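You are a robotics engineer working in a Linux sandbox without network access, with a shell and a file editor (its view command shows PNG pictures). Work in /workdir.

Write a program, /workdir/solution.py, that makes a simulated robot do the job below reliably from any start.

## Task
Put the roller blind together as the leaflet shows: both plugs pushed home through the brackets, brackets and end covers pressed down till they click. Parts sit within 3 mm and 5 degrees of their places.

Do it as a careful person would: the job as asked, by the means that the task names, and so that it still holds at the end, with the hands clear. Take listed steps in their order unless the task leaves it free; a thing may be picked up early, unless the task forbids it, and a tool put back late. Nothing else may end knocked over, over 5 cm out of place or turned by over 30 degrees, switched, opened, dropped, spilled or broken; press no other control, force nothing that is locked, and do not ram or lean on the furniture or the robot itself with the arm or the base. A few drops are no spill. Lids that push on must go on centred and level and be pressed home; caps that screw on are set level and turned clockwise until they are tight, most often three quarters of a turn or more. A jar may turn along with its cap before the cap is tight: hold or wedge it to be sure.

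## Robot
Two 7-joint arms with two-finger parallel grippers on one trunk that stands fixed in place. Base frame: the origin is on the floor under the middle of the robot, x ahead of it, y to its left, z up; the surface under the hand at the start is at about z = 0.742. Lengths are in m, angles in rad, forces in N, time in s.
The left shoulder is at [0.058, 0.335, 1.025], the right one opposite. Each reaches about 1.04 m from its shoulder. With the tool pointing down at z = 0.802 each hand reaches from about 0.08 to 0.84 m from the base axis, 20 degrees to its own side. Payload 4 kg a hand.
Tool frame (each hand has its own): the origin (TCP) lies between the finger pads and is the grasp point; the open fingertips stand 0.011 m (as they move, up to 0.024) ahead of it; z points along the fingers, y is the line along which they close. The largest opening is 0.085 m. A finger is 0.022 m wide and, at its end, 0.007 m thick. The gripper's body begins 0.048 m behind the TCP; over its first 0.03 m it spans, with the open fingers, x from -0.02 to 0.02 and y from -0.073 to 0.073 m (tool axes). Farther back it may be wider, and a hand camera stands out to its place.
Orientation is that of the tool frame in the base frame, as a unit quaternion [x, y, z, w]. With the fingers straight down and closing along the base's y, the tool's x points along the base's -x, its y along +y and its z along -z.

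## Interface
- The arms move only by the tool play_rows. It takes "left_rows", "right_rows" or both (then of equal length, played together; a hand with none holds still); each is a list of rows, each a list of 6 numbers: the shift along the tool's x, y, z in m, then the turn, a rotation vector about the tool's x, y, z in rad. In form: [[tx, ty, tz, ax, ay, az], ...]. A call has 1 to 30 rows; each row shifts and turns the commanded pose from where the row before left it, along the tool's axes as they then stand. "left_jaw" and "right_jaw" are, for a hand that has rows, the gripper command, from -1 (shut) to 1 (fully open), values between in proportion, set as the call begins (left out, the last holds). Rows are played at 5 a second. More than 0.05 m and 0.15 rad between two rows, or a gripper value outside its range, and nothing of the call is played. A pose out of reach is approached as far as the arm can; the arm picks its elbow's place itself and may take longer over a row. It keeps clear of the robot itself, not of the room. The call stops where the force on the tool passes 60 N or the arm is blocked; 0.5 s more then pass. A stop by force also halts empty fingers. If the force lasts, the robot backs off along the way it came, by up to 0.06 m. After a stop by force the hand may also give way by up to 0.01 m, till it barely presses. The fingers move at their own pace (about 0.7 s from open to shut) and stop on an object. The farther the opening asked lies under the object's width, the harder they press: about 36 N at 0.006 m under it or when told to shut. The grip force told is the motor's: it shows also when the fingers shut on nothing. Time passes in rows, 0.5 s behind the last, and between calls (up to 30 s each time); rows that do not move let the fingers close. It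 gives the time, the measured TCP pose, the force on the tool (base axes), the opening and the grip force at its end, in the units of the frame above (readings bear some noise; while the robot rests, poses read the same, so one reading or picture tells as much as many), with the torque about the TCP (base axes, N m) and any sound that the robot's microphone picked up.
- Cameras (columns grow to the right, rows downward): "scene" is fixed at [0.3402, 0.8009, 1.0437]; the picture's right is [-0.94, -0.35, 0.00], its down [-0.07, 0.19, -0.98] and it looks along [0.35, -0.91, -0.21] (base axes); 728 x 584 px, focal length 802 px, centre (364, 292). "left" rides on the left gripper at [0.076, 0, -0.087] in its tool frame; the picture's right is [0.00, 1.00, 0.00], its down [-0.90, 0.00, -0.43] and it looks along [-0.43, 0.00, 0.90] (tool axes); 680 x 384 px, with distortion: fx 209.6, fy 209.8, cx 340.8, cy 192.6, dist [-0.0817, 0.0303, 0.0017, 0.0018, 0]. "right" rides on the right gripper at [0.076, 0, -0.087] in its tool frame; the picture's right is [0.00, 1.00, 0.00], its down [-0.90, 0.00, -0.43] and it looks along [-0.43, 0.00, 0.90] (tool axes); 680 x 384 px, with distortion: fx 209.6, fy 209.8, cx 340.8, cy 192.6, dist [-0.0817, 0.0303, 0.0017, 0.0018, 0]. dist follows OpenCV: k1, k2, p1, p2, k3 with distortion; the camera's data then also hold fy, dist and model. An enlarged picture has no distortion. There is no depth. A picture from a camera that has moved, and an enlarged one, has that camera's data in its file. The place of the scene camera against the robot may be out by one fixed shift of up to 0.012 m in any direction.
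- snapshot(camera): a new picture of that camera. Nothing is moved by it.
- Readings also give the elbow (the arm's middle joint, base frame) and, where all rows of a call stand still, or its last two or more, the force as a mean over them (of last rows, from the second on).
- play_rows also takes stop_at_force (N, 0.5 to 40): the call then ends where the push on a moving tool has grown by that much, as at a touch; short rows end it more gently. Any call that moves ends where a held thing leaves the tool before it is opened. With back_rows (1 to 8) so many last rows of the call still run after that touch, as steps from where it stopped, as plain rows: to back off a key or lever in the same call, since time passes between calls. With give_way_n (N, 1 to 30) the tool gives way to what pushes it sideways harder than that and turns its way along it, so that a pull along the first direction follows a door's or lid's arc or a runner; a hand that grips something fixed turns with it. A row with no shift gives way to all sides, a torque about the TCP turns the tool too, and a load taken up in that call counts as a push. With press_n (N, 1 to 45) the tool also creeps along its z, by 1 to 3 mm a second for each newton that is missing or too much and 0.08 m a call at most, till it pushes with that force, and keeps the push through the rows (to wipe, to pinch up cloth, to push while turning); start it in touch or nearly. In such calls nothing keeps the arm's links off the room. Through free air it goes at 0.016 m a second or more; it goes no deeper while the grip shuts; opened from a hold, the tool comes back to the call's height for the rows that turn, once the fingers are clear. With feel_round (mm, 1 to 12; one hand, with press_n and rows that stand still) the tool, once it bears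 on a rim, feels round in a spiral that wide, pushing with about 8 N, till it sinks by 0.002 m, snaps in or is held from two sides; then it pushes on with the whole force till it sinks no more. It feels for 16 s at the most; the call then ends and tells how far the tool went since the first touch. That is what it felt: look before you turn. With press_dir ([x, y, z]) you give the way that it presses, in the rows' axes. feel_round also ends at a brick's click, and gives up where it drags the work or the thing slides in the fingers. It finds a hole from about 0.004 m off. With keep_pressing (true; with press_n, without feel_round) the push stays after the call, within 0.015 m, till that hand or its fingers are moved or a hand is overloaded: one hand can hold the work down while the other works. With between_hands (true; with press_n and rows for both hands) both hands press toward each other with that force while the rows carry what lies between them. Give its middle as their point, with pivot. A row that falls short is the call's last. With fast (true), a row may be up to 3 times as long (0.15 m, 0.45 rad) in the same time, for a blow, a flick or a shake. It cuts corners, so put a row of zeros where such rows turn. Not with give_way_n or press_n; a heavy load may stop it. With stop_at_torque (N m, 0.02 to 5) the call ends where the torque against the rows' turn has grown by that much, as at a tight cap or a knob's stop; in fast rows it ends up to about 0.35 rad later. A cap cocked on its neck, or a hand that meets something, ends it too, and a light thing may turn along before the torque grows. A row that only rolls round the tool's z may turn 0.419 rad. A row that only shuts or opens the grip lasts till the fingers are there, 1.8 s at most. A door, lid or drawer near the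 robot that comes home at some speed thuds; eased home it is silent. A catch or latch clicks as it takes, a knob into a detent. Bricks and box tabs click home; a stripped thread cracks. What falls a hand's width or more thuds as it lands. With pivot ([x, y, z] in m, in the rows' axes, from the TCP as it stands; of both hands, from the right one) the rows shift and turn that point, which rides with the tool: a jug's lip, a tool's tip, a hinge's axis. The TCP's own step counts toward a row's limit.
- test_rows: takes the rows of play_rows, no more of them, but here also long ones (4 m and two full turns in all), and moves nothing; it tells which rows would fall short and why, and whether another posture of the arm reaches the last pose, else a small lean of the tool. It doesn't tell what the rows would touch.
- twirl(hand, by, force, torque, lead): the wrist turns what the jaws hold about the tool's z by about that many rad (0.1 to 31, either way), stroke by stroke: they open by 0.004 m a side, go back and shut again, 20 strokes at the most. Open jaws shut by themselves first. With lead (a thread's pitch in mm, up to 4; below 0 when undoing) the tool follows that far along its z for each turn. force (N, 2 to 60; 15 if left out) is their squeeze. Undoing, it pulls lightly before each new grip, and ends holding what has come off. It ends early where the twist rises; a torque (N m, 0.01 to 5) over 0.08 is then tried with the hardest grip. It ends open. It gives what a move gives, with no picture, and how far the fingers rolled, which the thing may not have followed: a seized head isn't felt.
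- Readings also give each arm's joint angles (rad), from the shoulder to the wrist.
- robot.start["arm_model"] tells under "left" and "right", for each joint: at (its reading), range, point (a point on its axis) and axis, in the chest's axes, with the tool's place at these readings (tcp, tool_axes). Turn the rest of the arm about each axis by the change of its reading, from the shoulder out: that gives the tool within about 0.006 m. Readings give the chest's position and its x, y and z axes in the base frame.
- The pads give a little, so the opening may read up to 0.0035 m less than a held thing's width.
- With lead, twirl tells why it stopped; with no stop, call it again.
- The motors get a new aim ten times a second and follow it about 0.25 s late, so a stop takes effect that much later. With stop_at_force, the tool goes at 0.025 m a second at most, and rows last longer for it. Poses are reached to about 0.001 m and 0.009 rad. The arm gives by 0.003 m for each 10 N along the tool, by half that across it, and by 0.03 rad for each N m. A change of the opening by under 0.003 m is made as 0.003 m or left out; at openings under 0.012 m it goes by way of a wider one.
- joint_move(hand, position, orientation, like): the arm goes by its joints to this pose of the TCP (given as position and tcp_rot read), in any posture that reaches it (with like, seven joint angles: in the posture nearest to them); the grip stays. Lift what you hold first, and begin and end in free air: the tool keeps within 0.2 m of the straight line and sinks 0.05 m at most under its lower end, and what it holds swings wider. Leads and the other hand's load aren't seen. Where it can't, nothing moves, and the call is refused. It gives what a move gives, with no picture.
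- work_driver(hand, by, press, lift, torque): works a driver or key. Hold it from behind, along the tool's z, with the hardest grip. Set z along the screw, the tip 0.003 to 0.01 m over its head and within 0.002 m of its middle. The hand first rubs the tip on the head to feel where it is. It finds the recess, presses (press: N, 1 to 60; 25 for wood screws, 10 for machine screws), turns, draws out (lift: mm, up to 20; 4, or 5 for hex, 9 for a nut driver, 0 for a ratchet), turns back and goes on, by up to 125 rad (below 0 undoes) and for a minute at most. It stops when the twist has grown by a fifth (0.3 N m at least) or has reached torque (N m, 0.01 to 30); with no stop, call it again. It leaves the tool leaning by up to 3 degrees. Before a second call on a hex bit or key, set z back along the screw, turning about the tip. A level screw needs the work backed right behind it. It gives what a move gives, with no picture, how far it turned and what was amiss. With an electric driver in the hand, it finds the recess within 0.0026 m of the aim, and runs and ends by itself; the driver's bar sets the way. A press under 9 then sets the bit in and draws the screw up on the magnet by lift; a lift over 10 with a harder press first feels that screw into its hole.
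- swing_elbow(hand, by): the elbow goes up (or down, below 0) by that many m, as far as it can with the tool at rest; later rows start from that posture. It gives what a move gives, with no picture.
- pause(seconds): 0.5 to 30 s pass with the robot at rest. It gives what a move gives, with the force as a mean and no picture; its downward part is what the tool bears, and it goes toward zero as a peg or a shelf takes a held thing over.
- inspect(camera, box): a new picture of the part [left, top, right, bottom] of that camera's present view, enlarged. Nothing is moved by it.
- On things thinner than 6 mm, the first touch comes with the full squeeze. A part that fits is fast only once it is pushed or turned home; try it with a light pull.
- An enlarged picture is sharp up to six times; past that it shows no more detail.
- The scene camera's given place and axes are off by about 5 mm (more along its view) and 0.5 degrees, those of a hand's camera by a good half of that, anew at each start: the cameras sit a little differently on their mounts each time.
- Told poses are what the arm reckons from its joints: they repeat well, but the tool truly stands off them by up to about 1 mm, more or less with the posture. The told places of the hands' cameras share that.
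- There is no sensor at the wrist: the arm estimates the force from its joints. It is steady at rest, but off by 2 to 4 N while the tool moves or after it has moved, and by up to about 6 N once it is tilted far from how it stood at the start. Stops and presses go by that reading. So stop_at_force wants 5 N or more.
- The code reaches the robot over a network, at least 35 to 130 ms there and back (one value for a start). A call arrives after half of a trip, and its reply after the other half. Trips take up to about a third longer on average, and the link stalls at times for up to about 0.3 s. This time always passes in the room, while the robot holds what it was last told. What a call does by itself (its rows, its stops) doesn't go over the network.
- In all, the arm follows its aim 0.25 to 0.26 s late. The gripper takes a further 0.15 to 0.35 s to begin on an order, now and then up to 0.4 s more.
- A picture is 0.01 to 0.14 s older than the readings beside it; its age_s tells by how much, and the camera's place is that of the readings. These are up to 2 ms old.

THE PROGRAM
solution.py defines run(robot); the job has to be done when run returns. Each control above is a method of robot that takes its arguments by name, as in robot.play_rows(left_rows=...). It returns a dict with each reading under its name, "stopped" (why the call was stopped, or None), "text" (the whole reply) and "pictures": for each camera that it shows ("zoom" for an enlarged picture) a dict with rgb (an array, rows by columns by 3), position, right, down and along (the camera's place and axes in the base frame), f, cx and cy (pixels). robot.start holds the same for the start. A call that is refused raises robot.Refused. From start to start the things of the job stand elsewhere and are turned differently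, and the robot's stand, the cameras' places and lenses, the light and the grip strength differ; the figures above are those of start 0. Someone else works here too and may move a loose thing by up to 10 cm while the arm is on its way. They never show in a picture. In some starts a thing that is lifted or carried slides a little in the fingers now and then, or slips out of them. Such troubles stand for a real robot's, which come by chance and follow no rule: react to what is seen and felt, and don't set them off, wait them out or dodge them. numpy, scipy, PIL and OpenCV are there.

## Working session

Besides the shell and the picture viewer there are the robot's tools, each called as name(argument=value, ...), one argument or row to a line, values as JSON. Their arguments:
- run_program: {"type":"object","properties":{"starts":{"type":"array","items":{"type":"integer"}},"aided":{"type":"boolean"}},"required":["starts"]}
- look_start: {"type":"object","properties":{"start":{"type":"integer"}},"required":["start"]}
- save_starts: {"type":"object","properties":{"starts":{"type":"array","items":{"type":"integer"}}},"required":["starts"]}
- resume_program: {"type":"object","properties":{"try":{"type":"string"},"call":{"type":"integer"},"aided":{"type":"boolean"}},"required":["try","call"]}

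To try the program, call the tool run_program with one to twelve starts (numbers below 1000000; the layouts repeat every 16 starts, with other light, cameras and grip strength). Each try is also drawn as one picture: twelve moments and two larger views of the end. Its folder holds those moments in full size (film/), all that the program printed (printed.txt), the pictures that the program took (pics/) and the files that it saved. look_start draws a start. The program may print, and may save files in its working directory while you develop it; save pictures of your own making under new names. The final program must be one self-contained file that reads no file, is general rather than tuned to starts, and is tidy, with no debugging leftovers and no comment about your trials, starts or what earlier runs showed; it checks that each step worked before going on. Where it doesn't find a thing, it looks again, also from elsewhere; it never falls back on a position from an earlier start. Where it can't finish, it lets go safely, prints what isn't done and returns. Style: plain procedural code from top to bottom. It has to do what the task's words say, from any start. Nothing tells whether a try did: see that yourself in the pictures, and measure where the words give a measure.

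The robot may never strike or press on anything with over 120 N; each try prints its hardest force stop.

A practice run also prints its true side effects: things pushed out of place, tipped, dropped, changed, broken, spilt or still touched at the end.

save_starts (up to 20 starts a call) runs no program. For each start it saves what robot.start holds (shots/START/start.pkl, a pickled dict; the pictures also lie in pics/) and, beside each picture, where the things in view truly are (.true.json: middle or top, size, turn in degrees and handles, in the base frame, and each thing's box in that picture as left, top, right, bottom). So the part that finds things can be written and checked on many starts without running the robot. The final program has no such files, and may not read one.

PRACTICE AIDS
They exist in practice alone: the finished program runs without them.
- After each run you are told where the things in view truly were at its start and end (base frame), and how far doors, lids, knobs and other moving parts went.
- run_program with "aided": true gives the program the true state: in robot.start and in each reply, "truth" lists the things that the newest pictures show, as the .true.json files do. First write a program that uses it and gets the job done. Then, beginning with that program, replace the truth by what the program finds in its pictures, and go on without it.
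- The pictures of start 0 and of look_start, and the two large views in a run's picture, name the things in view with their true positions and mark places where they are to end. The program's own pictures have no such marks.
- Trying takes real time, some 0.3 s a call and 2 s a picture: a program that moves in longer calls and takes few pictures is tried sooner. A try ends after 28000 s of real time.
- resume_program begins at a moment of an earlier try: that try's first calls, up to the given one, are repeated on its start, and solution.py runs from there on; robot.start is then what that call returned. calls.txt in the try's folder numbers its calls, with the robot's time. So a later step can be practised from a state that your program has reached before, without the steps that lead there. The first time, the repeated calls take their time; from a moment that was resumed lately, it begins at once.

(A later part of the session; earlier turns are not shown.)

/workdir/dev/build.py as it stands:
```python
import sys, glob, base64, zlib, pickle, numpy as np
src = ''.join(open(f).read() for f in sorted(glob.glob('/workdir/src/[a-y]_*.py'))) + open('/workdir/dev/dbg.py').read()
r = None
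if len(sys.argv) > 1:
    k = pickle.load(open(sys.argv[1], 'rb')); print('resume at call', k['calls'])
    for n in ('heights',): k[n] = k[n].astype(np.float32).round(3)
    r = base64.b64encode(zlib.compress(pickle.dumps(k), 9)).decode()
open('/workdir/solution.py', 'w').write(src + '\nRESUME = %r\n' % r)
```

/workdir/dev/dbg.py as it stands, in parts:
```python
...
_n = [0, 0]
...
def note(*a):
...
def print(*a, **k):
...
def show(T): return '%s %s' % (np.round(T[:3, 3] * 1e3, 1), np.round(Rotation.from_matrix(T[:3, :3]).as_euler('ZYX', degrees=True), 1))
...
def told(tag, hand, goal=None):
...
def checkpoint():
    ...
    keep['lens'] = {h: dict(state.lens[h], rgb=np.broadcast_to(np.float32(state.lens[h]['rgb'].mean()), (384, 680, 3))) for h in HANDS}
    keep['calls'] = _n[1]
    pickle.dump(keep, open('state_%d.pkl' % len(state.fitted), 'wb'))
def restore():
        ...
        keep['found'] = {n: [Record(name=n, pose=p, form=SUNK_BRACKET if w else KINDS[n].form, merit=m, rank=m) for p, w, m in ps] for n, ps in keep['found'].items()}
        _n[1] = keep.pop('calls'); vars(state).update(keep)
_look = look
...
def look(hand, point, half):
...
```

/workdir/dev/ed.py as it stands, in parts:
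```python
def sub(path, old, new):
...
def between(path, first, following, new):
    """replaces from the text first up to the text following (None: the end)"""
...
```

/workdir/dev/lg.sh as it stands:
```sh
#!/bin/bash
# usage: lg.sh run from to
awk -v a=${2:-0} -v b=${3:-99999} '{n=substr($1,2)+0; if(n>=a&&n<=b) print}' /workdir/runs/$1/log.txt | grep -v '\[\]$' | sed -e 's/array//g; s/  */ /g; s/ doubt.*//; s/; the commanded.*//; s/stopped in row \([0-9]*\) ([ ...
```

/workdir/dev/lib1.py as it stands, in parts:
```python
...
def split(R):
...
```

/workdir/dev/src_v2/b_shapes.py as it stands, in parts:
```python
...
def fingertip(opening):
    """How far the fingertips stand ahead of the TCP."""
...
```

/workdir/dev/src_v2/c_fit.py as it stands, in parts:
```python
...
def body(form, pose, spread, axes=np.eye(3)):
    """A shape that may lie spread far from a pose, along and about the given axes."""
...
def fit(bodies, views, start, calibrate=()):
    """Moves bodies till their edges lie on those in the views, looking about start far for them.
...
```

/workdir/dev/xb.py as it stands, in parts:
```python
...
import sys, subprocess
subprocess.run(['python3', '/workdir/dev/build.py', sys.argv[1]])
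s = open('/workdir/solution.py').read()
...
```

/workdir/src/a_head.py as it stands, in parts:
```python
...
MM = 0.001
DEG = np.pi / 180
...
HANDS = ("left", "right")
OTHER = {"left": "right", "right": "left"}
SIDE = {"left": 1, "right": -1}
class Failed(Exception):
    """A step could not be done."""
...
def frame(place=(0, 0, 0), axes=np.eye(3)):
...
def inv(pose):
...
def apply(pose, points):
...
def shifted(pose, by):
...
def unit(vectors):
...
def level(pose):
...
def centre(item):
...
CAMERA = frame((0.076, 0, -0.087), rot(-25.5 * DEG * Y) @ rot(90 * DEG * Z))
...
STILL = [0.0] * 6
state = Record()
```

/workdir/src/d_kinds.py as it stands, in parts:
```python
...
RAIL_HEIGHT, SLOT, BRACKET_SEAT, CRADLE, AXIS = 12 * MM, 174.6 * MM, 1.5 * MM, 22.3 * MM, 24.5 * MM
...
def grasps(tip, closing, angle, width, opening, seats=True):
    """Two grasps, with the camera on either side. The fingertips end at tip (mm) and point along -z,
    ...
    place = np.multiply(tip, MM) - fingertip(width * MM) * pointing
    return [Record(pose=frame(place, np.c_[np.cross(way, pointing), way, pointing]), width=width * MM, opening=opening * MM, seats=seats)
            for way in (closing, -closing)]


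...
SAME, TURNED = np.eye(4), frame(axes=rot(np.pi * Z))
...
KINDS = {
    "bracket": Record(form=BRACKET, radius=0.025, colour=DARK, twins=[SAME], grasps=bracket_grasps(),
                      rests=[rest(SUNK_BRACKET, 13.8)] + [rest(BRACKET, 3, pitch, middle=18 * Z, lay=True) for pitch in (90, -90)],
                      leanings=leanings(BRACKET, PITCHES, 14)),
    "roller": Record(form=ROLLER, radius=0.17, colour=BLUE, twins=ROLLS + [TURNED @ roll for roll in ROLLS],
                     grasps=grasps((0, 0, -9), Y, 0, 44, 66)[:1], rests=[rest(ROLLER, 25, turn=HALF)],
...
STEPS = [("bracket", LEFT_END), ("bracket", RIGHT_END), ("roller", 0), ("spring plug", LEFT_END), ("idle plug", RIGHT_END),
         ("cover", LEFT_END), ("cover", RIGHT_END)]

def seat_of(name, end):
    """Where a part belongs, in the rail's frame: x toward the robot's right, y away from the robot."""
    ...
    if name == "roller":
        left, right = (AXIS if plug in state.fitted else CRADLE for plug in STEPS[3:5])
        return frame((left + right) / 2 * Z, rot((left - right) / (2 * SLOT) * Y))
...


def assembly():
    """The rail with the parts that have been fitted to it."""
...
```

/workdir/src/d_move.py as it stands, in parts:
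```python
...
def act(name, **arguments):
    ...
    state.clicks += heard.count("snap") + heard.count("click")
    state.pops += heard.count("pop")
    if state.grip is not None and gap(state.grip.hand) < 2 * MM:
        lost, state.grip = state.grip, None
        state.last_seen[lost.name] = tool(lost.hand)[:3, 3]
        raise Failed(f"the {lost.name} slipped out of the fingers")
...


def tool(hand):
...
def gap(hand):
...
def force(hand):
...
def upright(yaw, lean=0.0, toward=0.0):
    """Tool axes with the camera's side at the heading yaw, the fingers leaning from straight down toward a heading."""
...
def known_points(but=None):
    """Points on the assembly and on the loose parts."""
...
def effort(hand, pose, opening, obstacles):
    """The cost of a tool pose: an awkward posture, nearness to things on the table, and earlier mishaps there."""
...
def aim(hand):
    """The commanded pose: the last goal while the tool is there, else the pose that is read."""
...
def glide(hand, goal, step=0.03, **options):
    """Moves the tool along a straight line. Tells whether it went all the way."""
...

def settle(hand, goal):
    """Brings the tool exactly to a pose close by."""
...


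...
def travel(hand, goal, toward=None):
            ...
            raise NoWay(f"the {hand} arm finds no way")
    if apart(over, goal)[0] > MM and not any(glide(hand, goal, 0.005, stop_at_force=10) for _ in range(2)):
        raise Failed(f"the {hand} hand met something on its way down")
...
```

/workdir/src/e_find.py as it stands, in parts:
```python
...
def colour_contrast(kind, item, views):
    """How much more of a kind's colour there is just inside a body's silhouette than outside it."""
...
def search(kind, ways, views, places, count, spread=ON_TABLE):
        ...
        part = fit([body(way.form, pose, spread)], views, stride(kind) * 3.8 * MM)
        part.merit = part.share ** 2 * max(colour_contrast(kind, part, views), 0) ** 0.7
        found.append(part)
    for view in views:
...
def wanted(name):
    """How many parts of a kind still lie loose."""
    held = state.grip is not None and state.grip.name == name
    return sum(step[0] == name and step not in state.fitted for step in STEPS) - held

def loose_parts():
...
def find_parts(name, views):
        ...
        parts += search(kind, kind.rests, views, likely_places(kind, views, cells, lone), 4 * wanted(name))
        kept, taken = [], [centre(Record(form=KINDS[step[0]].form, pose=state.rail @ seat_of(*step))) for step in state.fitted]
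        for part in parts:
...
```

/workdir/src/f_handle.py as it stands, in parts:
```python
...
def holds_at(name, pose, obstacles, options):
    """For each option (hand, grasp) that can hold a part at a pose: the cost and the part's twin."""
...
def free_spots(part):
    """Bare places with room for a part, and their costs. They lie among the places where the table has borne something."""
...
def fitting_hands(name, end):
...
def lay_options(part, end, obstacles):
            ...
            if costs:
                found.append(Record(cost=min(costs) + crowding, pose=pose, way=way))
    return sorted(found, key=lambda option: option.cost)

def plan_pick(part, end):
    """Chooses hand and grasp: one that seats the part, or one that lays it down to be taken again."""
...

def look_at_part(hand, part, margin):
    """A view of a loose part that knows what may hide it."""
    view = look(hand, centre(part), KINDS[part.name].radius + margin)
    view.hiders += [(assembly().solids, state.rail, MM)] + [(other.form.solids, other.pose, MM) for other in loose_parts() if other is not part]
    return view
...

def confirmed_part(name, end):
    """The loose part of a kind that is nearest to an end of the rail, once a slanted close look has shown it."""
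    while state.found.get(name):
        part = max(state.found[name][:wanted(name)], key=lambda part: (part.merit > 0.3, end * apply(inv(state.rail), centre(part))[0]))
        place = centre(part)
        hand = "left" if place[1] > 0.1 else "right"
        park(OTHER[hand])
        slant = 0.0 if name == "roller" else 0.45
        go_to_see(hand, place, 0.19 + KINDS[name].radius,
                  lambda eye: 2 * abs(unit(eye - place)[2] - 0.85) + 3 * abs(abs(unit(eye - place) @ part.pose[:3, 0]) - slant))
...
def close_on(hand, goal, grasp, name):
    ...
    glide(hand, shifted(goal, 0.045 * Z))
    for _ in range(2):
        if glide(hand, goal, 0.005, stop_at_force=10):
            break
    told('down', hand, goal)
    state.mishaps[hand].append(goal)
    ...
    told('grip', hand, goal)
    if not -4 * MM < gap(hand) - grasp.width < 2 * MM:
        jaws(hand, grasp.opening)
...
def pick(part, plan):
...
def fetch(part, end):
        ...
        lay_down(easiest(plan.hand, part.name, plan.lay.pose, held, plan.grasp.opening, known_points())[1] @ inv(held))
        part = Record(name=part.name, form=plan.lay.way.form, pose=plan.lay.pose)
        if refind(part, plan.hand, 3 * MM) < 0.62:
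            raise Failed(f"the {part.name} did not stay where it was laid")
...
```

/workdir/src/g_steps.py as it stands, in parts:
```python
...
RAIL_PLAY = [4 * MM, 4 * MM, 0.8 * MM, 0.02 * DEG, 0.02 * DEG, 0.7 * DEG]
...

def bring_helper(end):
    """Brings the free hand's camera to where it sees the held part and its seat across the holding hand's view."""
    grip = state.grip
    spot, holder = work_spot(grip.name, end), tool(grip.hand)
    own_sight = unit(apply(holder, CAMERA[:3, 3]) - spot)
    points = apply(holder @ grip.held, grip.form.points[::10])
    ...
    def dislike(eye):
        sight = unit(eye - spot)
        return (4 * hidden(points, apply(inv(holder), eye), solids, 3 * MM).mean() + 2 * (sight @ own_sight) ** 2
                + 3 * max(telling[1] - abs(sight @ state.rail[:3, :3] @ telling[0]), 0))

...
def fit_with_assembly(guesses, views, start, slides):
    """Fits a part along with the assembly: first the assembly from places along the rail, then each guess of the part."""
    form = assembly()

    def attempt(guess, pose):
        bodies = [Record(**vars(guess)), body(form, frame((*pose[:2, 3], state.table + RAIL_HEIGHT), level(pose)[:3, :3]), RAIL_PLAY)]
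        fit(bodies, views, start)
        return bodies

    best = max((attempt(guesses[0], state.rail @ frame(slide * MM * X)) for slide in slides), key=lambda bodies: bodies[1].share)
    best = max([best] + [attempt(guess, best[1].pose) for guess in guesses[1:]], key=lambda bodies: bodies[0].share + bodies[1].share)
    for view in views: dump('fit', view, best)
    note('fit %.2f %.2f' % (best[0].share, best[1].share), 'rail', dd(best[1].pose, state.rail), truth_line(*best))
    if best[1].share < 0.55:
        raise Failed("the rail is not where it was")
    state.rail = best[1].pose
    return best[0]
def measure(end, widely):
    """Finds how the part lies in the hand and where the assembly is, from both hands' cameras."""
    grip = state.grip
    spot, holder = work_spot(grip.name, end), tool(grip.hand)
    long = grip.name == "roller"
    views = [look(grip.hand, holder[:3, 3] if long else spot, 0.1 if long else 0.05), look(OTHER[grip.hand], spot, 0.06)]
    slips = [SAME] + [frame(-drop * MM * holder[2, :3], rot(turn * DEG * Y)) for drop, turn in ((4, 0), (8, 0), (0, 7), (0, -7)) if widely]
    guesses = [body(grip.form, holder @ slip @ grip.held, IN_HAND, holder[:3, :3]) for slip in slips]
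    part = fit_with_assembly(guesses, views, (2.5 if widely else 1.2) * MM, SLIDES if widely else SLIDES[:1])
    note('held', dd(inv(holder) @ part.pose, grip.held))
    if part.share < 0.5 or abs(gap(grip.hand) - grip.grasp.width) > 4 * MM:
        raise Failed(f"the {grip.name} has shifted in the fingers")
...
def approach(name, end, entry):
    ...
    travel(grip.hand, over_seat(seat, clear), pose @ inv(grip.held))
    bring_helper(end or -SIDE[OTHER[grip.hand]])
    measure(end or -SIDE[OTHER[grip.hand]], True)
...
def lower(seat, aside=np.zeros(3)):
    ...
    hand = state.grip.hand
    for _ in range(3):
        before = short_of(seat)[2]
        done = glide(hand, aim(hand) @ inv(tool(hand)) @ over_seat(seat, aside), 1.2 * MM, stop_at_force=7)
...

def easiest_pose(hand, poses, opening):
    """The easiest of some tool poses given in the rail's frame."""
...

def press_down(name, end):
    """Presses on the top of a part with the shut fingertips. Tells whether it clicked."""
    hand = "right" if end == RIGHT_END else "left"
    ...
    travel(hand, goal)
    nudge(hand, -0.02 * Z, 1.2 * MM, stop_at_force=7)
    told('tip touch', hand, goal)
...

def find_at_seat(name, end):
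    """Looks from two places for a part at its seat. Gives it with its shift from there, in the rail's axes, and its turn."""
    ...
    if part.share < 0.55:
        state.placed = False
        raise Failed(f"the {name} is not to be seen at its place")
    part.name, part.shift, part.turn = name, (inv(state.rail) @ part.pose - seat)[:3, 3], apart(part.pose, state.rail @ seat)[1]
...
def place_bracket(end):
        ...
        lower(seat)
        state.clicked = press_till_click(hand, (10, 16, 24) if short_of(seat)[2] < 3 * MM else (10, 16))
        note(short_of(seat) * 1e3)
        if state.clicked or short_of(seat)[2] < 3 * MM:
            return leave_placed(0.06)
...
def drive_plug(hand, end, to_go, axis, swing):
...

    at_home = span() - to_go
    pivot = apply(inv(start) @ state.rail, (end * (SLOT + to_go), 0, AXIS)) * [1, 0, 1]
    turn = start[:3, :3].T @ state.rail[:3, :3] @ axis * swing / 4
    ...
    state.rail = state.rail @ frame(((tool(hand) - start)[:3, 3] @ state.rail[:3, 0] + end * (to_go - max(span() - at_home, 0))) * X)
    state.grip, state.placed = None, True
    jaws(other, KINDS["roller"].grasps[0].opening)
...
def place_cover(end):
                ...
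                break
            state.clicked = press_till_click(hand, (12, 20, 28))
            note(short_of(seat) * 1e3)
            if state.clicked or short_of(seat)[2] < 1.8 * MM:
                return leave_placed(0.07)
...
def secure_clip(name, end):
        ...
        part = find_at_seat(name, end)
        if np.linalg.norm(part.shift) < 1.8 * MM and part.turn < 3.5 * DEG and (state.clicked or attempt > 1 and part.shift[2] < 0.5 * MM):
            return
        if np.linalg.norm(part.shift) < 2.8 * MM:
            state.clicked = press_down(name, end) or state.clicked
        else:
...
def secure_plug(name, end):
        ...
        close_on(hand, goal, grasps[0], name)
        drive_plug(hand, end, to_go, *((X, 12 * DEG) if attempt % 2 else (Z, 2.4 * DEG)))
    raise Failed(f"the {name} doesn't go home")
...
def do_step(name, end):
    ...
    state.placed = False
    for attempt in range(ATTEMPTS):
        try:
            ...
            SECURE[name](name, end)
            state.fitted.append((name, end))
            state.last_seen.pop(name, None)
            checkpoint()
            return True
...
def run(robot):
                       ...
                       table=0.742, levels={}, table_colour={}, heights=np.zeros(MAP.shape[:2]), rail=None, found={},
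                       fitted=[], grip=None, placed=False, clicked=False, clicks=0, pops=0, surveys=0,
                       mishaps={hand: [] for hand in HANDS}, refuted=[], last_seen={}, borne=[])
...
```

View /workdir/dev/m.png

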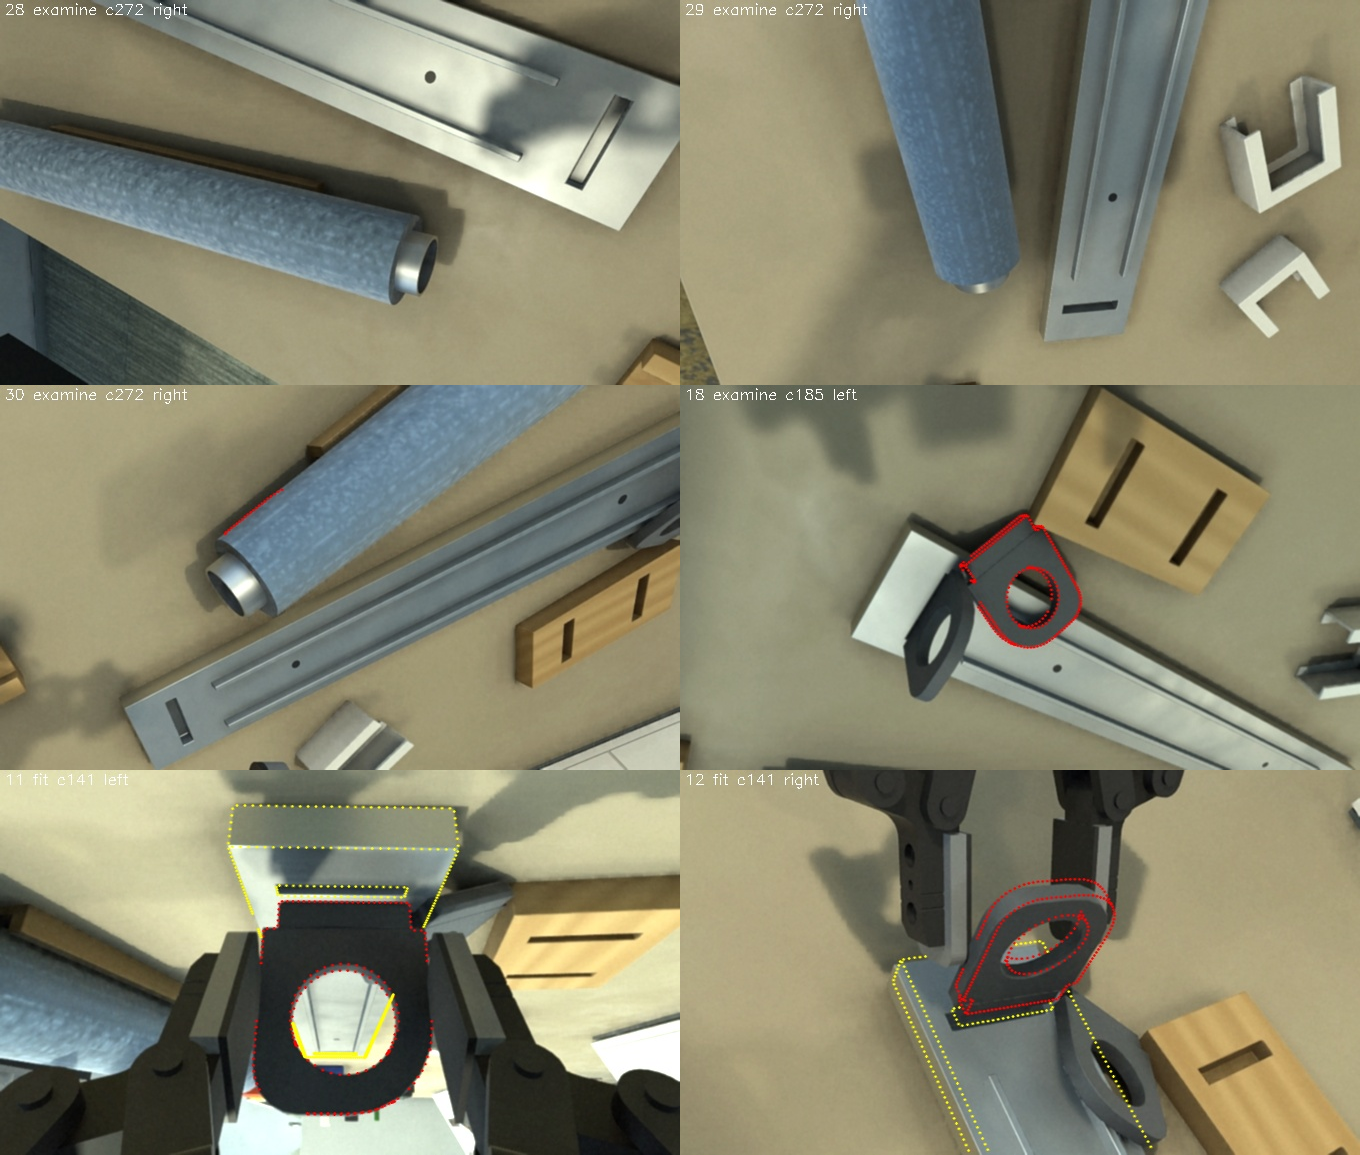

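```bash
cd /workdir && W=150 dev/lg.sh 027_start11 577 769 | grep -vE "^\S+ \S+ (rail|down|grip|\*)" | head -90
```

```text
[577 1106s] VIEW left 3.8 [527.5 398.2 858.7] [-44.6 -13.8 147.5]
[581 1112s] fit 0.73 0.76 rail [ 0.9 -0.9 -2.2][-0. 0. 0.3] ERR rail [0.6 1.2 0.8] part [-0.3 -0.9 -0.2] tilt 0
[581 1112s] held [-0.3 -0.4 -1. ][ 0.3 -0.2 -0.2]
[588 1120s] fit 0.78 0.74 rail [ 0.1 -0.2 0. ][-0. -0. 0.1] ERR rail [0.8 1.3 0.8] part [-0.3 -1.9 0.3] tilt 0
[588 1120s] held [ 0.3 0.1 -0.1][-0.2 -0.1 0. ]
[594 1135s] lowered F [ 0.7 -1.4 3.7] gap 50.7
[594 1135s] [-0.1 0.07 2. ]
[595 1137s] press 12 F [-0.6 -3.2 11.3] gap 50.7
[596 1139s] press 20 F [-2.5 -6.5 19.5] gap 50.7
[597 1142s] press 28 F [ -4.2 -10.1 28. ] gap 50.7 heard: snap
[598 1144s] press 2 F [1.5 0.8 2.3] gap 50.7
[598 1144s] [-0.45 0.1 0.8 ]
[602 1150s] RISK right 0.038 1 [ 300. -570. 999.] [ 0. -8.6 180. ] gap 0.67
[608 1170s] fit 0.67 0.84 rail [-0.6 -0.2 -1.2][ 0. 0. -0.3] ERR rail [ 1. -0.2 -0.4] part [-1.1 0.6 0.3] tilt 0
[608 1170s] off seat [-0.7 -0.2 0.8][ 0.2 -0.4 0.1] clicks 4
[608 1170s] CHECKPOINT ('cover', -1)
[613 1184s] refind cover right 0.85 [-0.5 0.1 0.3][ 0.3 0. -0.4] true[-0.2 0.2 0.5]
[613 1184s] plan cover left 4 cost 1.65 pick 0.43 [ 540. -120. 774.5] [60. 0. 0.]
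[620 1210s] refind cover left 0.91 [ 0.6 -0. 0.2][-0. 0. 0.4] true[0.4 0.2 0.7]
[631 1237s] laid [-0.1 -0.6 -0.1][-0.2 0.1 0.2] F [-0.9 -4.6 2.8] gap 50.7 stop28: touch
[636 1242s] refind cover left 0.69 [ 0. 0.5 -0.6][-0.3 0.4 -0.4] true[ 1. 1.5 -0.1]
[636 1242s] plan cover right 0 cost 0.05 pick 0.02 None
[637 1249s] RISK right 0.036 3 [ 540.2 -119.4 889. ] [ 59.6 0.5 -179.8] gap 0.65
[642 1260s] refind cover right 0.75 [-1.1 -2.3 0.3][-0.5 -0. -0.1] true[-0.1 -0.8 0.2]
[650 1273s] VIEW left 3.1 [555.2 -9.5 855.3] [-64.6 -13.8 147.5]
[654 1282s] fit 0.74 0.75 rail [ 0.2 -0.1 0.4][ 0. -0. -0.1] ERR rail [ 1.1 -0.1 0. ] part [-1. 0.3 1. ] tilt 1
[654 1282s] held [ 0.7 -0.3 -0.8][0.2 1.3 0.4]
[661 1289s] fit 0.77 0.74 rail [-0. -0.3 0.3][-0. 0. 0.] ERR rail [ 1.4 -0.1 0.3] part [-1.3 0.1 0. ] tilt 1
[661 1289s] held [0.1 0.2 0.2][ 0.2 0. -0.1]
[667 1303s] lowered F [-0.2 0.1 1.8] gap 50.7 stop6: touch
[667 1303s] [-0.13 0.18 11.45]
[668 1304s] lowered F [-0.4 0.6 1.8] gap 50.7 stop4: touch
[668 1304s] [-0.12 0.08 10.95]
[672 1309s] fit 0.74 0.74 rail [-0. 0.2 -0.1][ 0. -0. 0.1] ERR rail [ 1.2 -0.1 0.2] part [-0.8 -0.1 1. ] tilt 1
[672 1309s] held [-0.2 0.1 -0.3][0.1 0.1 0.1]
[678 1323s] lowered F [ 1.7 -1.6 1.9] gap 50.7 stop6: touch
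[678 1323s] [ 0.32 0.45 12.1 ]
[679 1324s] lowered F [ 1.3 -1.7 1.6] gap 50.7 stop4: touch
[679 1324s] [ 0.32 0.45 12.1 ]
[685 1330s] fit 0.74 0.74 rail [-0.2 -0.3 0.2][-0. 0. 0.1] ERR rail [ 1.6 -0.3 0.4] part [-0.4 0.5 0. ] tilt 1
[685 1330s] held [0. 0. 0.2][-0.1 -0.1 -0.1]
[691 1344s] lowered F [ 0.1 -0.8 0.8] gap 50.7 stop4: touch
[691 1344s] [ 0.03 0.31 11.52]
[692 1345s] lowered F [ 0. -0.6 0.7] gap 50.7 stop4: touch
[692 1345s] [ 0.03 0.31 11.52]
[693 1348s] !!! Trying again: the cover doesn't go over the bracket
[699 1369s] laid [ 0.4 -0.4 -0. ][-0.1 -0. 0.4] F [ 1.5 -1.2 0.8] gap 50.7 stop30: touch
[717 1402s] cover [(0.73, 0.39, 0.98, ([ 0.54, -0.12])), (0.54, 0.18, 0.18, ([ 0.42, -0.34])), (0.53, 0.17, 0.17, ([ 0.19, -0.12]))]
[720 1426s] refind cover right 0.70 [-0.5 -0.5 -0.3][ 0.1 0.1 -0.4] true[-0.1 0.3 0.2]
[726 1438s] examine cover 0.72 0.50 [ 539.7 -120.8 774.1] [59.9 -0.5 -0.2] true[-0.3 0.2 0.1]
[726 1438s] plan cover right 1 cost 0.05 pick 0.02 None
[730 1463s] refind cover right 0.71 [ 0.3 -0.4 -0.1][-0. 0.3 0.3] true[-0. -0.1 0. ]
[738 1477s] VIEW left 3.3 [554. -8.4 856.7] [-64.6 -13.8 147.5]
[742 1485s] fit 0.69 0.77 rail [ 1.4 -0.9 -0.5][0. 0. 0.] ERR rail [ 0.8 -0.2 0.6] part [-0.3 -0.1 0.4] tilt 0
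[742 1485s] held [ 0.2 -0.1 -1.6][0.2 0.1 0.5]
[749 1492s] fit 0.75 0.76 rail [-0. -0.3 -0.3][ 0. -0. 0.] ERR rail [ 1.1 -0.2 0.3] part [-1.1 -0.1 1.1] tilt 0
[749 1492s] held [0.2 0. 0.4][ 0.3 -0.1 0. ]
[754 1501s] lowered F [-0.2 -0.9 1. ] gap 50.7 stop10: touch
[754 1501s] [-0.29 -0.33 41.16]
[756 1509s] lowered F [-0.7 -1.3 7.7] gap 50.7
[756 1509s] [-0.67 0.4 2.45]
[757 1511s] press 12 F [-1.8 -1.7 12.5] gap 50.7
[758 1513s] press 20 F [-1.1 -3.1 19.5] gap 50.7 heard: snap
[759 1516s] press 2 F [1.4 0.7 2. ] gap 50.7
[759 1516s] [-0.19 0.01 1.16]
[769 1538s] fit 0.63 0.79 rail [ 0. 0.3 -0.1][ 0. -0. -0.2] ERR rail [-0.2 -0.2 0.2] part [-0.6 -0.4 0.3] tilt 0
[769 1538s] off seat [ 0. -0. 0.9][ 0.3 -0.9 0.7] clicks 5
[769 1538s] CHECKPOINT ('cover', 1)
```

```bash
cd /workdir && grep -E " 130[0-9]\.. s" runs/027_start11/calls.txt; cat > solution.py <<'EOF'
import numpy as np
np.set_printoptions(suppress=True, precision=1)
def run(robot):
    for c in ("scene", "left", "right"): robot.snapshot(camera=c)
    print(robot.start["right_joint angles"], robot.start["left_joint angles"], robot.start["right_elbow"], robot.start["left_elbow"])
    p0 = np.array(robot.start["right_position"]); print(p0 * 1e3, robot.start["right_tcp_rot"])
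    for k in range(9):
        r = robot.play_rows(right_rows=[[0, 0, 0.001, 0, 0, 0]] + [[0] * 6] * 3)
        print(k, (np.array(r["right_position"]) - p0) * 1e3, r["right_contact_force"], r["right_wrist_torque"], r["left_contact_force"], r["stopped"])
    for c in ("scene", "left"): robot.snapshot(camera=c)
EOF
```

```text
666 1301.2 s play_rows
667 1303.0 s play_rows
668 1304.5 s play_rows
669 1307.7 s play_rows
670 1308.6 s play_rows
671 1308.7 s inspect
672 1308.8 s inspect
```

resume_program(
  try="027_start11",
  call=668,
)

```text
start 11: the program ran to its end; ended at 1317 s after 14 calls; force stops 0; side effects: blind cover1 is still touched; picture: runs/029_start11/film.png
truly, at the start (base frame, m): blind rail middle [0.411, 0.088, 0.757], turned -93.0 degrees; blind roller middle [0.309, 0.116, 0.776], turned -92.0 degrees; spring plug middle [0.279, 0.424, 0.765], turned -78.0 degrees; idle plug middle [0.269, -0.122, 0.765], turned 83.0 degrees; blind bracket middle [0.591, 0.228, 0.779], turned -80.0 degrees; blind bracket middle [0.6, 0.179, 0.779], turned -80.0 degrees; end cover middle [0.505, -0.003, 0.761], turned 171.0 degrees; end cover middle [0.538, -0.133, 0.761], turned 154.0 degrees; roller rest middle [0.309, 0.116, 0.754], turned -92.0 degrees; plug rest middle [0.347, -0.175, 0.756], turned -91.0 degrees; plug rest middle [0.356, 0.347, 0.756], turned 89.0 degrees; bracket rest middle [0.596, 0.203, 0.754], turned -80.0 degrees; data module middle [0.42, -0.328, 0.767], turned -91.0 degrees; backup power module middle [0.33, -0.327, 0.767], turned -91.0 degrees; roller blind leaflet middle [0.761, -0.048, 0.881], turned -89.0 degrees; switch module middle [0.51, -0.33, 0.767], turned -91.0 degrees
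truly, at the end (base frame, m): blind rail middle [0.412, 0.061, 0.757], turned -93.0 degrees; blind roller middle [0.412, 0.06, 0.784], turned -93.0 degrees; idle plug middle [0.402, -0.109, 0.784], turned -93.0 degrees; blind bracket middle [0.421, 0.235, 0.779], turned -93.0 degrees; blind bracket middle [0.402, -0.114, 0.779], turned -93.0 degrees; end cover middle [0.421, 0.241, 0.786], turned 87.0 degrees; end cover middle [0.402, -0.12, 0.787], turned 87.0 degrees; plug rest middle [0.347, -0.175, 0.756], turned -91.0 degrees; roller blind leaflet middle [0.761, -0.048, 0.881], turned -89.0 degrees; data module middle [0.42, -0.328, 0.767], turned -91.0 degrees; backup power module middle [0.33, -0.327, 0.767], turned -91.0 degrees; switch module middle [0.51, -0.33, 0.767], turned -91.0 degrees; bracket rest middle [0.596, 0.203, 0.754], turned -80.0 degrees; roller rest middle [0.308, 0.115, 0.754], turned -91.0 degrees; power module middle [0.418, -0.408, 0.767], turned -91.0 degrees; network module middle [0.328, -0.407, 0.767], turned -91.0 degrees
[0.337, 0.588, -0.314, 1.963, 0.325, 0.648, 0.653] [0.182, 1.093, -0.405, 0.909, -0.211, 1.408, 0.841] [0.281, -0.2579, 1.3759] [0.4271, 0.269, 1.221]
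[ 401.8 -121.5  813.9] [0.725, 0.688, -0.006, 0.01]
0 [ 0.3  0.1 -0.7] [0.0, 0.6, 1.8] [0.23, -0.26, -0.14] [-1.6, -1.7, 0.8] None
1 [ 0.3  0.1 -1.8] [0.2, 0.0, 1.2] [0.25, -0.23, -0.17] [-1.6, -1.6, 0.8] None
2 [ 0.1  0.2 -2.8] [0.2, 0.6, 1.8] [0.28, -0.17, -0.17] [-1.7, -1.6, 0.8] None
3 [ 0.3  0.  -3.7] [-0.2, 0.0, 1.7] [0.48, -0.34, -0.21] [-1.7, -1.6, 0.8] None
4 [ 0.   0.2 -4.6] [-0.7, -0.2, 2.1] [0.46, -0.42, -0.13] [-1.6, -1.6, 0.7] None
5 [ 0.   0.2 -5.8] [0.1, 0.4, 2.1] [0.48, -0.16, 0.04] [-1.6, -1.6, 0.7] None
6 [ 0.3  0.3 -7. ] [0.2, 0.2, 1.6] [0.53, -0.07, 0.01] [-1.6, -1.7, 0.7] None
7 [ 0.2  0.3 -8. ] [0.0, -0.6, 1.6] [0.45, -0.01, 0.18] [-1.6, -1.6, 0.8] None
8 [ 0.3  0.3 -8.6] [0.0, -0.8, 1.7] [0.4, 0.03, 0.27] [-1.6, -1.7, 0.8] None
```

```bash
cd /workdir && cp -r src dev/src_v3 && cat > /tmp/p1.py <<'EOF'
exec(open('/workdir/dev/ed.py').read())
M, F, H, G, K = 'src/d_move.py', 'src/e_find.py', 'src/f_handle.py', 'src/g_steps.py', 'src/d_kinds.py'
import os; os.chdir('/workdir')
print(open('dev/ed.py').read())
EOF
python3 /tmp/p1.py
```

```text
def sub(path, old, new):
    path = '/workdir/src/' + path if '/' not in path else path
    s = open(path).read(); assert s.count(old) == 1, (path, old, s.count(old)); open(path, 'w').write(s.replace(old, new))
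def between(path, first, following, new):
    """replaces from the text first up to the text following (None: the end)"""
    path = '/workdir/src/' + path if '/' not in path else path
    s = open(path).read(); a = s.index(first); b = len(s) if following is None else s.index(following, a + 1)
    open(path, 'w').write(s[:a] + new + s[b:])
```

```bash
cd /workdir && cat > /tmp/p1.py <<'EOF'
exec(open('/workdir/dev/ed.py').read())
M, F, H, G, K = 'd_move.py', 'e_find.py', 'f_handle.py', 'g_steps.py', 'd_kinds.py'
sub(M, '''    state.pops += heard.count("pop")
''', '''    state.pops += heard.count("pop")
    if "left the tool" in reply["text"]:
        state.reading = state.robot.pause(seconds=1.5)
''')
sub(M, '''def settle(hand, goal):''', '''def feel(hand, goal, step, forces=(7, 10, 13)):
    """Moves the tool toward a pose till it bears on something. Tells whether it went all the way.
    The force reading is noisy, so a touch counts only when the firmer pushes end at it too."""
    return any(glide(hand, goal, step, stop_at_force=newtons) for newtons in forces)


def settle(hand, goal):''')
sub(M, '''not any(glide(hand, goal, 0.005, stop_at_force=10) for _ in range(2)):''', '''not feel(hand, goal, 0.005, (10, 13)):''')
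sub(K, '''def seat_of(name, end):''', '''def on_rail():
    """The steps whose parts are on the rail, the last one perhaps not yet secured."""
    return STEPS[:len(state.fitted) + state.placed]


def seat_of(name, end):''')
sub(K, "AXIS if plug in state.fitted else", "AXIS if plug in on_rail() else")
sub(F, '''        part.merit = part.share ** 2 * max(colour_contrast(kind, part, views), 0) ** 0.7
''', '''        in_view = min(part.length / (4 * kind.radius), 1)
        part.merit = (part.share * in_view) ** 2 * max(colour_contrast(kind, part, views), 0) ** 0.7
''')
sub(F, "step not in state.fitted for step in STEPS) - held", "step not in on_rail() for step in STEPS) - held")
sub(F, "seat_of(*step))) for step in state.fitted]", "seat_of(*step))) for step in on_rail()]")
sub(K, '''width=width * MM, opening=opening * MM, seats=seats)
            for way in (closing, -closing)]''', '''width=width * MM, opening=opening * MM,
                   give=4 * MM, seats=seats) for way in (closing, -closing)]''')
sub(H, "found.append(Record(cost=min(costs) + crowding, pose=pose, way=way))", "found.append(Record(cost=min(costs) + crowding, name=name, form=way.form, pose=pose))")
between(H, "def plan_pick(", "def look_at_part(", '''def rough_grasps(part):
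    """Grips from above across a part's outermost points, each with a cost for how unsure it is."""
    points = apply(part.pose, part.form.points)
    leans = [(0, 0)] + [(lean, toward * DEG) for lean in (0.25, 0.5) for toward in range(0, 360, 45)]
    for yaw, lean in itertools.product(range(0, 360, 15), leans):
        axes = upright(yaw * DEG, *lean)
        local = points @ axes
        width = np.ptp(local[:, 1])
        ends = np.array([local[np.abs(local[:, 1] - side) < 1.5 * MM].mean(axis=0) for side in (local[:, 1].min(), local[:, 1].max())])
        skew = np.ptp(ends, axis=0)[::2]
        if width < 0.07 and skew[0] < 0.012 and skew[1] < 0.5 * width:
            for depth in (0.01, 0.005, 0.001):
                pose = frame(axes @ (*ends.mean(axis=0)[:2], ends[:, 2].max() + depth - fingertip(width)), axes)
                yield (Record(pose=inv(part.pose) @ pose, width=width, opening=round(width + 0.014, 3), give=width - 3 * MM),
                       3 * np.linalg.norm(skew) / width + 60 * (0.01 - depth))


def plans_to_clear(part, obstacles):
    """Plans to carry a part, just as it lies, to a bare place: for when none of its own grasps gets at it."""
    points = apply(part.pose, part.form.points)
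    around, foot = np.r_[obstacles, points[::5]], np.r_[centre(part)[:2], points[:, 2].min()]
    picks = sorted(((doubt + effort(hand, part.pose @ grasp.pose, grasp.opening, around), hand, grasp)
                    for grasp, doubt in rough_grasps(part) for hand in HANDS), key=lambda pick: pick[0])
    lays = [Record(cost=crowding, name=part.name, form=part.form, pose=shifted(part.pose, place - foot)) for place, crowding in free_spots(part)]
    return [Record(cost=3 + cost + lay.cost + effort(hand, shifted(lay.pose, 0.01 * Z) @ grasp.pose, grasp.opening, obstacles),
                   hand=hand, grasp=grasp, twin=SAME, lay=lay) for cost, hand, grasp in picks[:10] for lay in lays]


def plan_pick(part, end):
    """Chooses hand and grasp: one that seats the part, or one that lays it down to be taken again."""
    name, kind, obstacles = part.name, KINDS[part.name], known_points(but=part)
    at_pick = holds_at(name, part.pose, obstacles, itertools.product(HANDS, range(len(kind.grasps))))

    def plan(key, cost, lay):
        return Record(cost=at_pick[key][0] + cost, hand=key[0], grasp=kind.grasps[key[1]], twin=inv(part.pose) @ at_pick[key][1], lay=lay)

    def cheapest(plans):
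        return min(plans, key=lambda each: each.cost, default=Record(cost=np.inf))

    direct = [key for key in at_pick if key[0] in fitting_hands(name, end) and kind.grasps[key[1]].seats]
    best = cheapest(plan(key, cost, None) for key, (cost, _) in holds_at(name, state.rail @ seat_of(name, end), obstacles, direct).items())
    if at_pick and best.cost > min(cost for cost, _ in at_pick.values()) + 2.0:
        best = cheapest([best] + [plan(key, 0.5 * cost + lay.cost + 1.0, lay) for lay in lay_options(part, end, obstacles)[:200]
                                  for key, (cost, _) in holds_at(name, lay.pose, obstacles, at_pick).items()])
    if best.cost > 4:
        best = cheapest([best] + plans_to_clear(part, obstacles))
    if best.cost == np.inf:
        raise Failed(f"the {name} is out of reach")
    note('plan', name, best.hand, [k for k, g in enumerate(kind.grasps) if g is best.grasp], 'cost %.2f' % best.cost, best.lay and show(best.lay.pose))
    return best


def loose_hiders(but=None):
    return [(part.form.solids, part.pose, MM) for part in loose_parts() if part is not but]


''')
sub(H, "[(other.form.solids, other.pose, MM) for other in loose_parts() if other is not part]", "loose_hiders(but=part)")
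between(H, "def confirmed_part(", "        place = centre(part)\n        hand =", '''def confirmed_part(name, end):
    """A loose part of a kind, once a slanted close look has shown it: one that lies in the way, else the one nearest to an end of the rail."""
    def urgency(part):
        place = apply(inv(state.rail), centre(part))
        return part.rank > 0.3, abs(place[1]) < 0.06, end * place[0]

    while state.found.get(name):
        part = max(state.found[name][:wanted(name)], key=urgency)
''')
sub(H, '''    for _ in range(2):
        if glide(hand, goal, 0.005, stop_at_force=10):
            break
''', '''    feel(hand, goal, 0.005, (10, 13))
''')
sub(H, "if not -4 * MM < gap(hand)", "if not -grasp.give < gap(hand)")
sub(H, '''    for _ in range(2):
        if glide(hand, shifted(goal, -7 * MM * Z), 1.5 * MM, stop_at_force=6) and''', '''    for newtons in (6, 8, 11):
        if glide(hand, shifted(goal, -7 * MM * Z), 1.5 * MM, stop_at_force=newtons) and''')
sub(H, "        part = Record(name=part.name, form=plan.lay.way.form, pose=plan.lay.pose)\n", "        part = plan.lay\n")

sub(G, '''def bring_helper(end):
    """Brings the free hand's camera to where it sees the held part and its seat across the holding hand's view."""''',
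 '''def bring_helper(end, across):
    """Brings the free hand's camera to where it sees the held part and its seat across a hand's present view."""''')
sub(G, "own_sight = unit(apply(holder, CAMERA[:3, 3]) - spot)", "other_sight = unit(apply(tool(across), CAMERA[:3, 3]) - spot)")
sub(G, '''3 * MM).mean() + 2 * (sight @ own_sight) ** 2
                + 3 * max(''', '''3 * MM).mean() + 2 * (sight @ other_sight) ** 2
                + 6 * max(sight @ other_sight - 0.75, 0) + 3 * max(''')
between(G, "    form = assembly()\n", "    best = max([best] + [attempt(guess,", '''    form = assembly()
    for view in views:
        view.hiders += loose_hiders()

    def attempt(guess, pose, reach=start):
        bodies = [Record(**vars(guess)), body(form, frame((*pose[:2, 3], state.table + RAIL_HEIGHT), level(pose)[:3, :3]), RAIL_PLAY)]
        fit(bodies, views, reach)
        return bodies

    best = max((attempt(guesses[0], state.rail @ frame(slide * MM * X)) for slide in slides), key=lambda bodies: bodies[1].share)
    if best[1].share < 0.75:
        best = max([best] + [attempt(best[0], best[1].pose @ frame(slide * MM * Y), 1.2 * MM) for slide in SLIDES[1:5]],
                   key=lambda bodies: bodies[1].share)
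''')
between(G, '''    """Finds how the part lies in the hand and''', "    slips = [SAME]", '''    """Finds how the part lies in the hand and where the assembly is, from both hands' cameras.
    The hand that holds the roller can't see its ends, so the other hand looks from two places."""
    grip = state.grip
    spot, holder, helper = work_spot(grip.name, end), tool(grip.hand), OTHER[grip.hand]
    views = [look(helper, spot, 0.06) if grip.name == "roller" else look(grip.hand, spot, 0.05)]
    if grip.name == "roller":
        bring_helper(end, helper)
    views.append(look(helper, spot, 0.06))
''')
sub(G, "abs(gap(grip.hand) - grip.grasp.width) > 4 * MM", "abs(gap(grip.hand) - grip.grasp.width) > grip.grasp.give")
sub(G, "bring_helper(end or -SIDE[OTHER[grip.hand]])", "bring_helper(end or -SIDE[OTHER[grip.hand]], grip.hand)")
between(G, '''    for _ in range(3):
        before = short_of(seat)[2]''', "def easiest_pose(", '''    state.clicks = 0
    feel(hand, aim(hand) @ inv(tool(hand)) @ over_seat(seat, aside), 1.2 * MM)
    told('lowered', hand); note(short_of(seat) * 1e3)
    return short_of(seat)[2]


def press_till_click(hand, forces):
    """Presses down harder and harder till a click has been heard."""
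    for newtons in forces:
        if not state.clicks:
            press(hand, -Z, newtons)
    press(hand, -Z, 2)


''')
sub(G, '''with the shut fingertips. Tells whether it clicked."""''', '''with the shut fingertips."""''')
between(G, "    nudge(hand, -0.02 * Z, 1.2 * MM, stop_at_force=7)", "def find_at_seat", '''    earlier, state.clicks = state.clicks, 0
    feel(hand, shifted(goal, -0.02 * Z), 1.2 * MM)
    told('tip touch', hand, goal)
    press_till_click(hand, (20, 32, 45))
    state.clicks += earlier
    nudge(hand, 0.05 * Z)


''')
sub(G, "state.clicked = press_till_click(hand, (10, 16, 24)", "press_till_click(hand, (10, 16, 24)")
sub(G, "if state.clicked or short_of(seat)[2] < 3", "if state.clicks or short_of(seat)[2] < 3")
sub(G, "state.clicked = press_till_click(hand, (12, 20, 28))", "press_till_click(hand, (12, 20, 28))")
sub(G, "if state.clicked or short_of(seat)[2] < 1.8", "if state.clicks or short_of(seat)[2] < 1.8")
sub(G, "(state.clicked or attempt > 1", "(state.clicks or attempt > 1")
sub(G, "state.clicked = press_down(name, end) or state.clicked", "press_down(name, end)")
sub(G, " clicked=False,", "")
between(G, "    at_home = span() - to_go\n", "    state.grip, state.placed = None, True", '''    at_home, left, newtons = span() - to_go, [np.inf] * 4 + [to_go], 13
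    pivot = apply(inv(start) @ state.rail, (end * (SLOT + to_go), 0, AXIS)) * [1, 0, 1]
    for way in (1, -1, -1, 1) * 25:
        turn = start[:3, :3].T @ state.rail[:3, :3] @ axis * way * (swing if left[-1] > 6 * MM else swing / 2)
        press(hand, -end * X, newtons, [[0, 0, 0, *(turn / 4)]] * 4, pivot=pivot.tolist())
        left.append(span() - at_home)
        note('to go %.1f' % (1e3 * left[-1]), force(other))
        there = left[-1] < -3 * MM or left[-1] < 0.5 * MM and left[-3] - left[-1] < 0.5 * MM
        if there or newtons > 20 and left[-5] - left[-1] < 0.6 * MM:
            break
        if left[-2] - left[-1] < MM:
            newtons = min(newtons + 2, 21)
    press(hand, -end * X, 1, [STILL] * 15)
    state.rail = state.rail @ frame(((tool(hand) - start)[:3, 3] @ state.rail[:3, 0] + end * (to_go - max(span() - at_home, 0))) * X)
''')
sub(G, "(Z, 2.4 * DEG)", "(Z, 4 * DEG)")
sub(G, '''    state.placed = False
    for attempt in range(ATTEMPTS):''', '''    for attempt in range(ATTEMPTS):''')
sub(G, '''            state.fitted.append((name, end))
''', '''            state.fitted.append((name, end))
            state.placed = False
''')
D = '/workdir/dev/dbg.py'
sub(D, "    keep['calls'] = _n[1]\n", "    keep['calls'] = _n[1]; keep['time'] = state.reading['time']\n")
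sub(D, "vars(state).update(keep)", "vars(state).update(keep); state.placed = False")
sub('/workdir/dev/build.py', "print('resume at call', k['calls'])", "print('resume at call', k['calls'], [l.split()[0] for l in open(sys.argv[1].rsplit('/', 1)[0] + '/calls.txt') if abs(float(l.split()[1]) - k.get('time', -9)) < 0.06])")
EOF
python3 /tmp/p1.py && grep -n "clicked" src/*.py; cat dev/vis.py; cat dev/t11.py
```

```text
src/g_steps.py:302:    """Sees that a bracket or a cover sits down and has clicked. One that sits askew is taken off and set again."""
import sys, pickle, glob, json
sys.path.insert(0, '/workdir/dev')
from mont import mont
for f in sorted(glob.glob('/workdir/src/[a-y]_*.py')): exec(compile(open(f).read(), f, 'exec'))
if 'state' not in globals():
    state = Record(); PIXEL_MIDDLE = 0.5
state.mount = {h: np.eye(4) for h in HANDS}
np.set_printoptions(suppress=True, precision=2, linewidth=170)
def to_bgr(view):
    l, b, r = np.moveaxis(view.image, 2, 0); b = b / 3; r = r / 2
    m = l - b / 3
    return np.clip(np.exp(np.dstack([m + b, m - r / 2, m + r / 2])) - 12, 0, 255).astype(np.uint8)
def draw(view, items, gain=1.0):
    im = np.clip(to_bgr(view) * gain, 0, 255).astype(np.uint8).copy()
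    for form, pose in items:
        e = outline(form, pose, view)
        for w, rim in zip(e.where, e.rim):
            cv2.circle(im, (int(w[0] * 16), int(w[1] * 16)), 16, (0, 0, 255) if rim else (0, 255, 255), -1, cv2.LINE_AA, 4)
    return im
def show(T): return '%s %s' % (np.round(T[:3, 3] * 1e3, 2), np.round(Rotation.from_matrix(T[:3, :3]).as_euler('ZYX', degrees=True), 2))
def fit_dims(maker, dims, groups, spread, fixed={}, iters=5, tol=0.6 * MM, mounts=False):
    """groups: list of [pose, views]; the dims are shared"""
    names = list(dims); d = np.array([dims[k] for k in names], float)
    for it in range(iters):
        form = maker(**dict(zip(names, d)), **fixed)
        for g in groups: g[0] = fit(form, g[0], g[1], spread, start=tol, calibrate=mounts).pose
        dP = []
        for k in range(len(d)):
            e = d.copy(); e[k] += 1e-4
            dP.append((maker(**dict(zip(names, e)), **fixed).points - form.points) / 1e-4)
        n = len(d) + 6 * len(groups)
        H = np.diag(np.r_[np.full(len(d), 1 / 2.0 ** 2), np.tile(1 / np.square(spread), len(groups))]); b = np.zeros(n)
        for gi, (pose, views) in enumerate(groups):
            for v in views:
                e = find_edges(form, pose, v, tol)
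                if e is None: continue
                cam = camera_of(v); arms = form.points[e.index] @ pose[:3, :3].T
                miss = np.sum(apply(inv(cam), arms + pose[:3, 3]) * e.planes, 1); pl = e.planes @ cam[:3, :3].T
                J = np.zeros((len(miss), n))
                for k in range(len(d)): J[:, k] = np.sum(dP[k][e.index] @ pose[:3, :3].T * pl, 1)
                J[:, len(d) + 6 * gi:len(d) + 6 * gi + 6] = np.c_[pl, np.cross(arms, pl)]
                w = e.strength * e.lengths / (8 * MM) / e.noise ** 2 / (1 + (miss / tol) ** 2) ** 2
                H += J.T @ (J * w[:, None]); b += J.T @ (w * miss)
        d -= np.linalg.solve(H, b)[:len(d)]
    sd = np.sqrt(np.diag(np.linalg.inv(H)))
    print(' '.join('%s=%.2f(%.2f)' % (k, v, s) for k, v, s in zip(names, d, sd)))
    return maker(**dict(zip(names, d)), **fixed)
exec(open('/workdir/dev/sv.py').read())
import time
gt = pickle.load(open('/workdir/dev/gt.pkl', 'rb'))
names = {'rail': 'blind rail', 'bracket': 'blind bracket', 'roller': 'blind roller', 'cover': 'end cover'}
out = []
def note(*a): out.append(a)
for s in map(int, sys.argv[1:]):
    views, truth = load(s); t0 = time.time()
    vars(state).update(mount={h: np.eye(4) for h in HANDS}, table=0.742, levels={}, table_colour={}, rail=None, found={}, fitted=[], grip=None, refuted=[], last_seen={}, borne=[])
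    for v in views: add_edge_maps(v)
    map_table(views); state.rail = find_rail(views)
    T = [t for t in truth if t['name'] == 'blind rail'][0]
    line = '%d rail err %.0f %s' % (s, 1e3 * np.linalg.norm(state.rail[:2, 3] - T['centre'][:2]), ' '.join('%.2f/%.2f' % r[:2] for r in out[-1][1][:3]))
    state.mount, state.table = gt[s]['mount'], gt[s]['table']
    map_table(views)
    for name in KINDS:
        P = np.array([t['centre'] for t in truth if t['name'] == names.get(name, name)])
        parts = find_parts(name, views)
        line += ' | %s ' % name[:3] + ' '.join('%s%.2f' % ('' if np.linalg.norm(P - centre(p), axis=1).min() < 0.013 else 'x', p.merit) for p in parts[:wanted(name) + 1])
    print(line, '%.0fs' % (time.time() - t0), flush=True)
```

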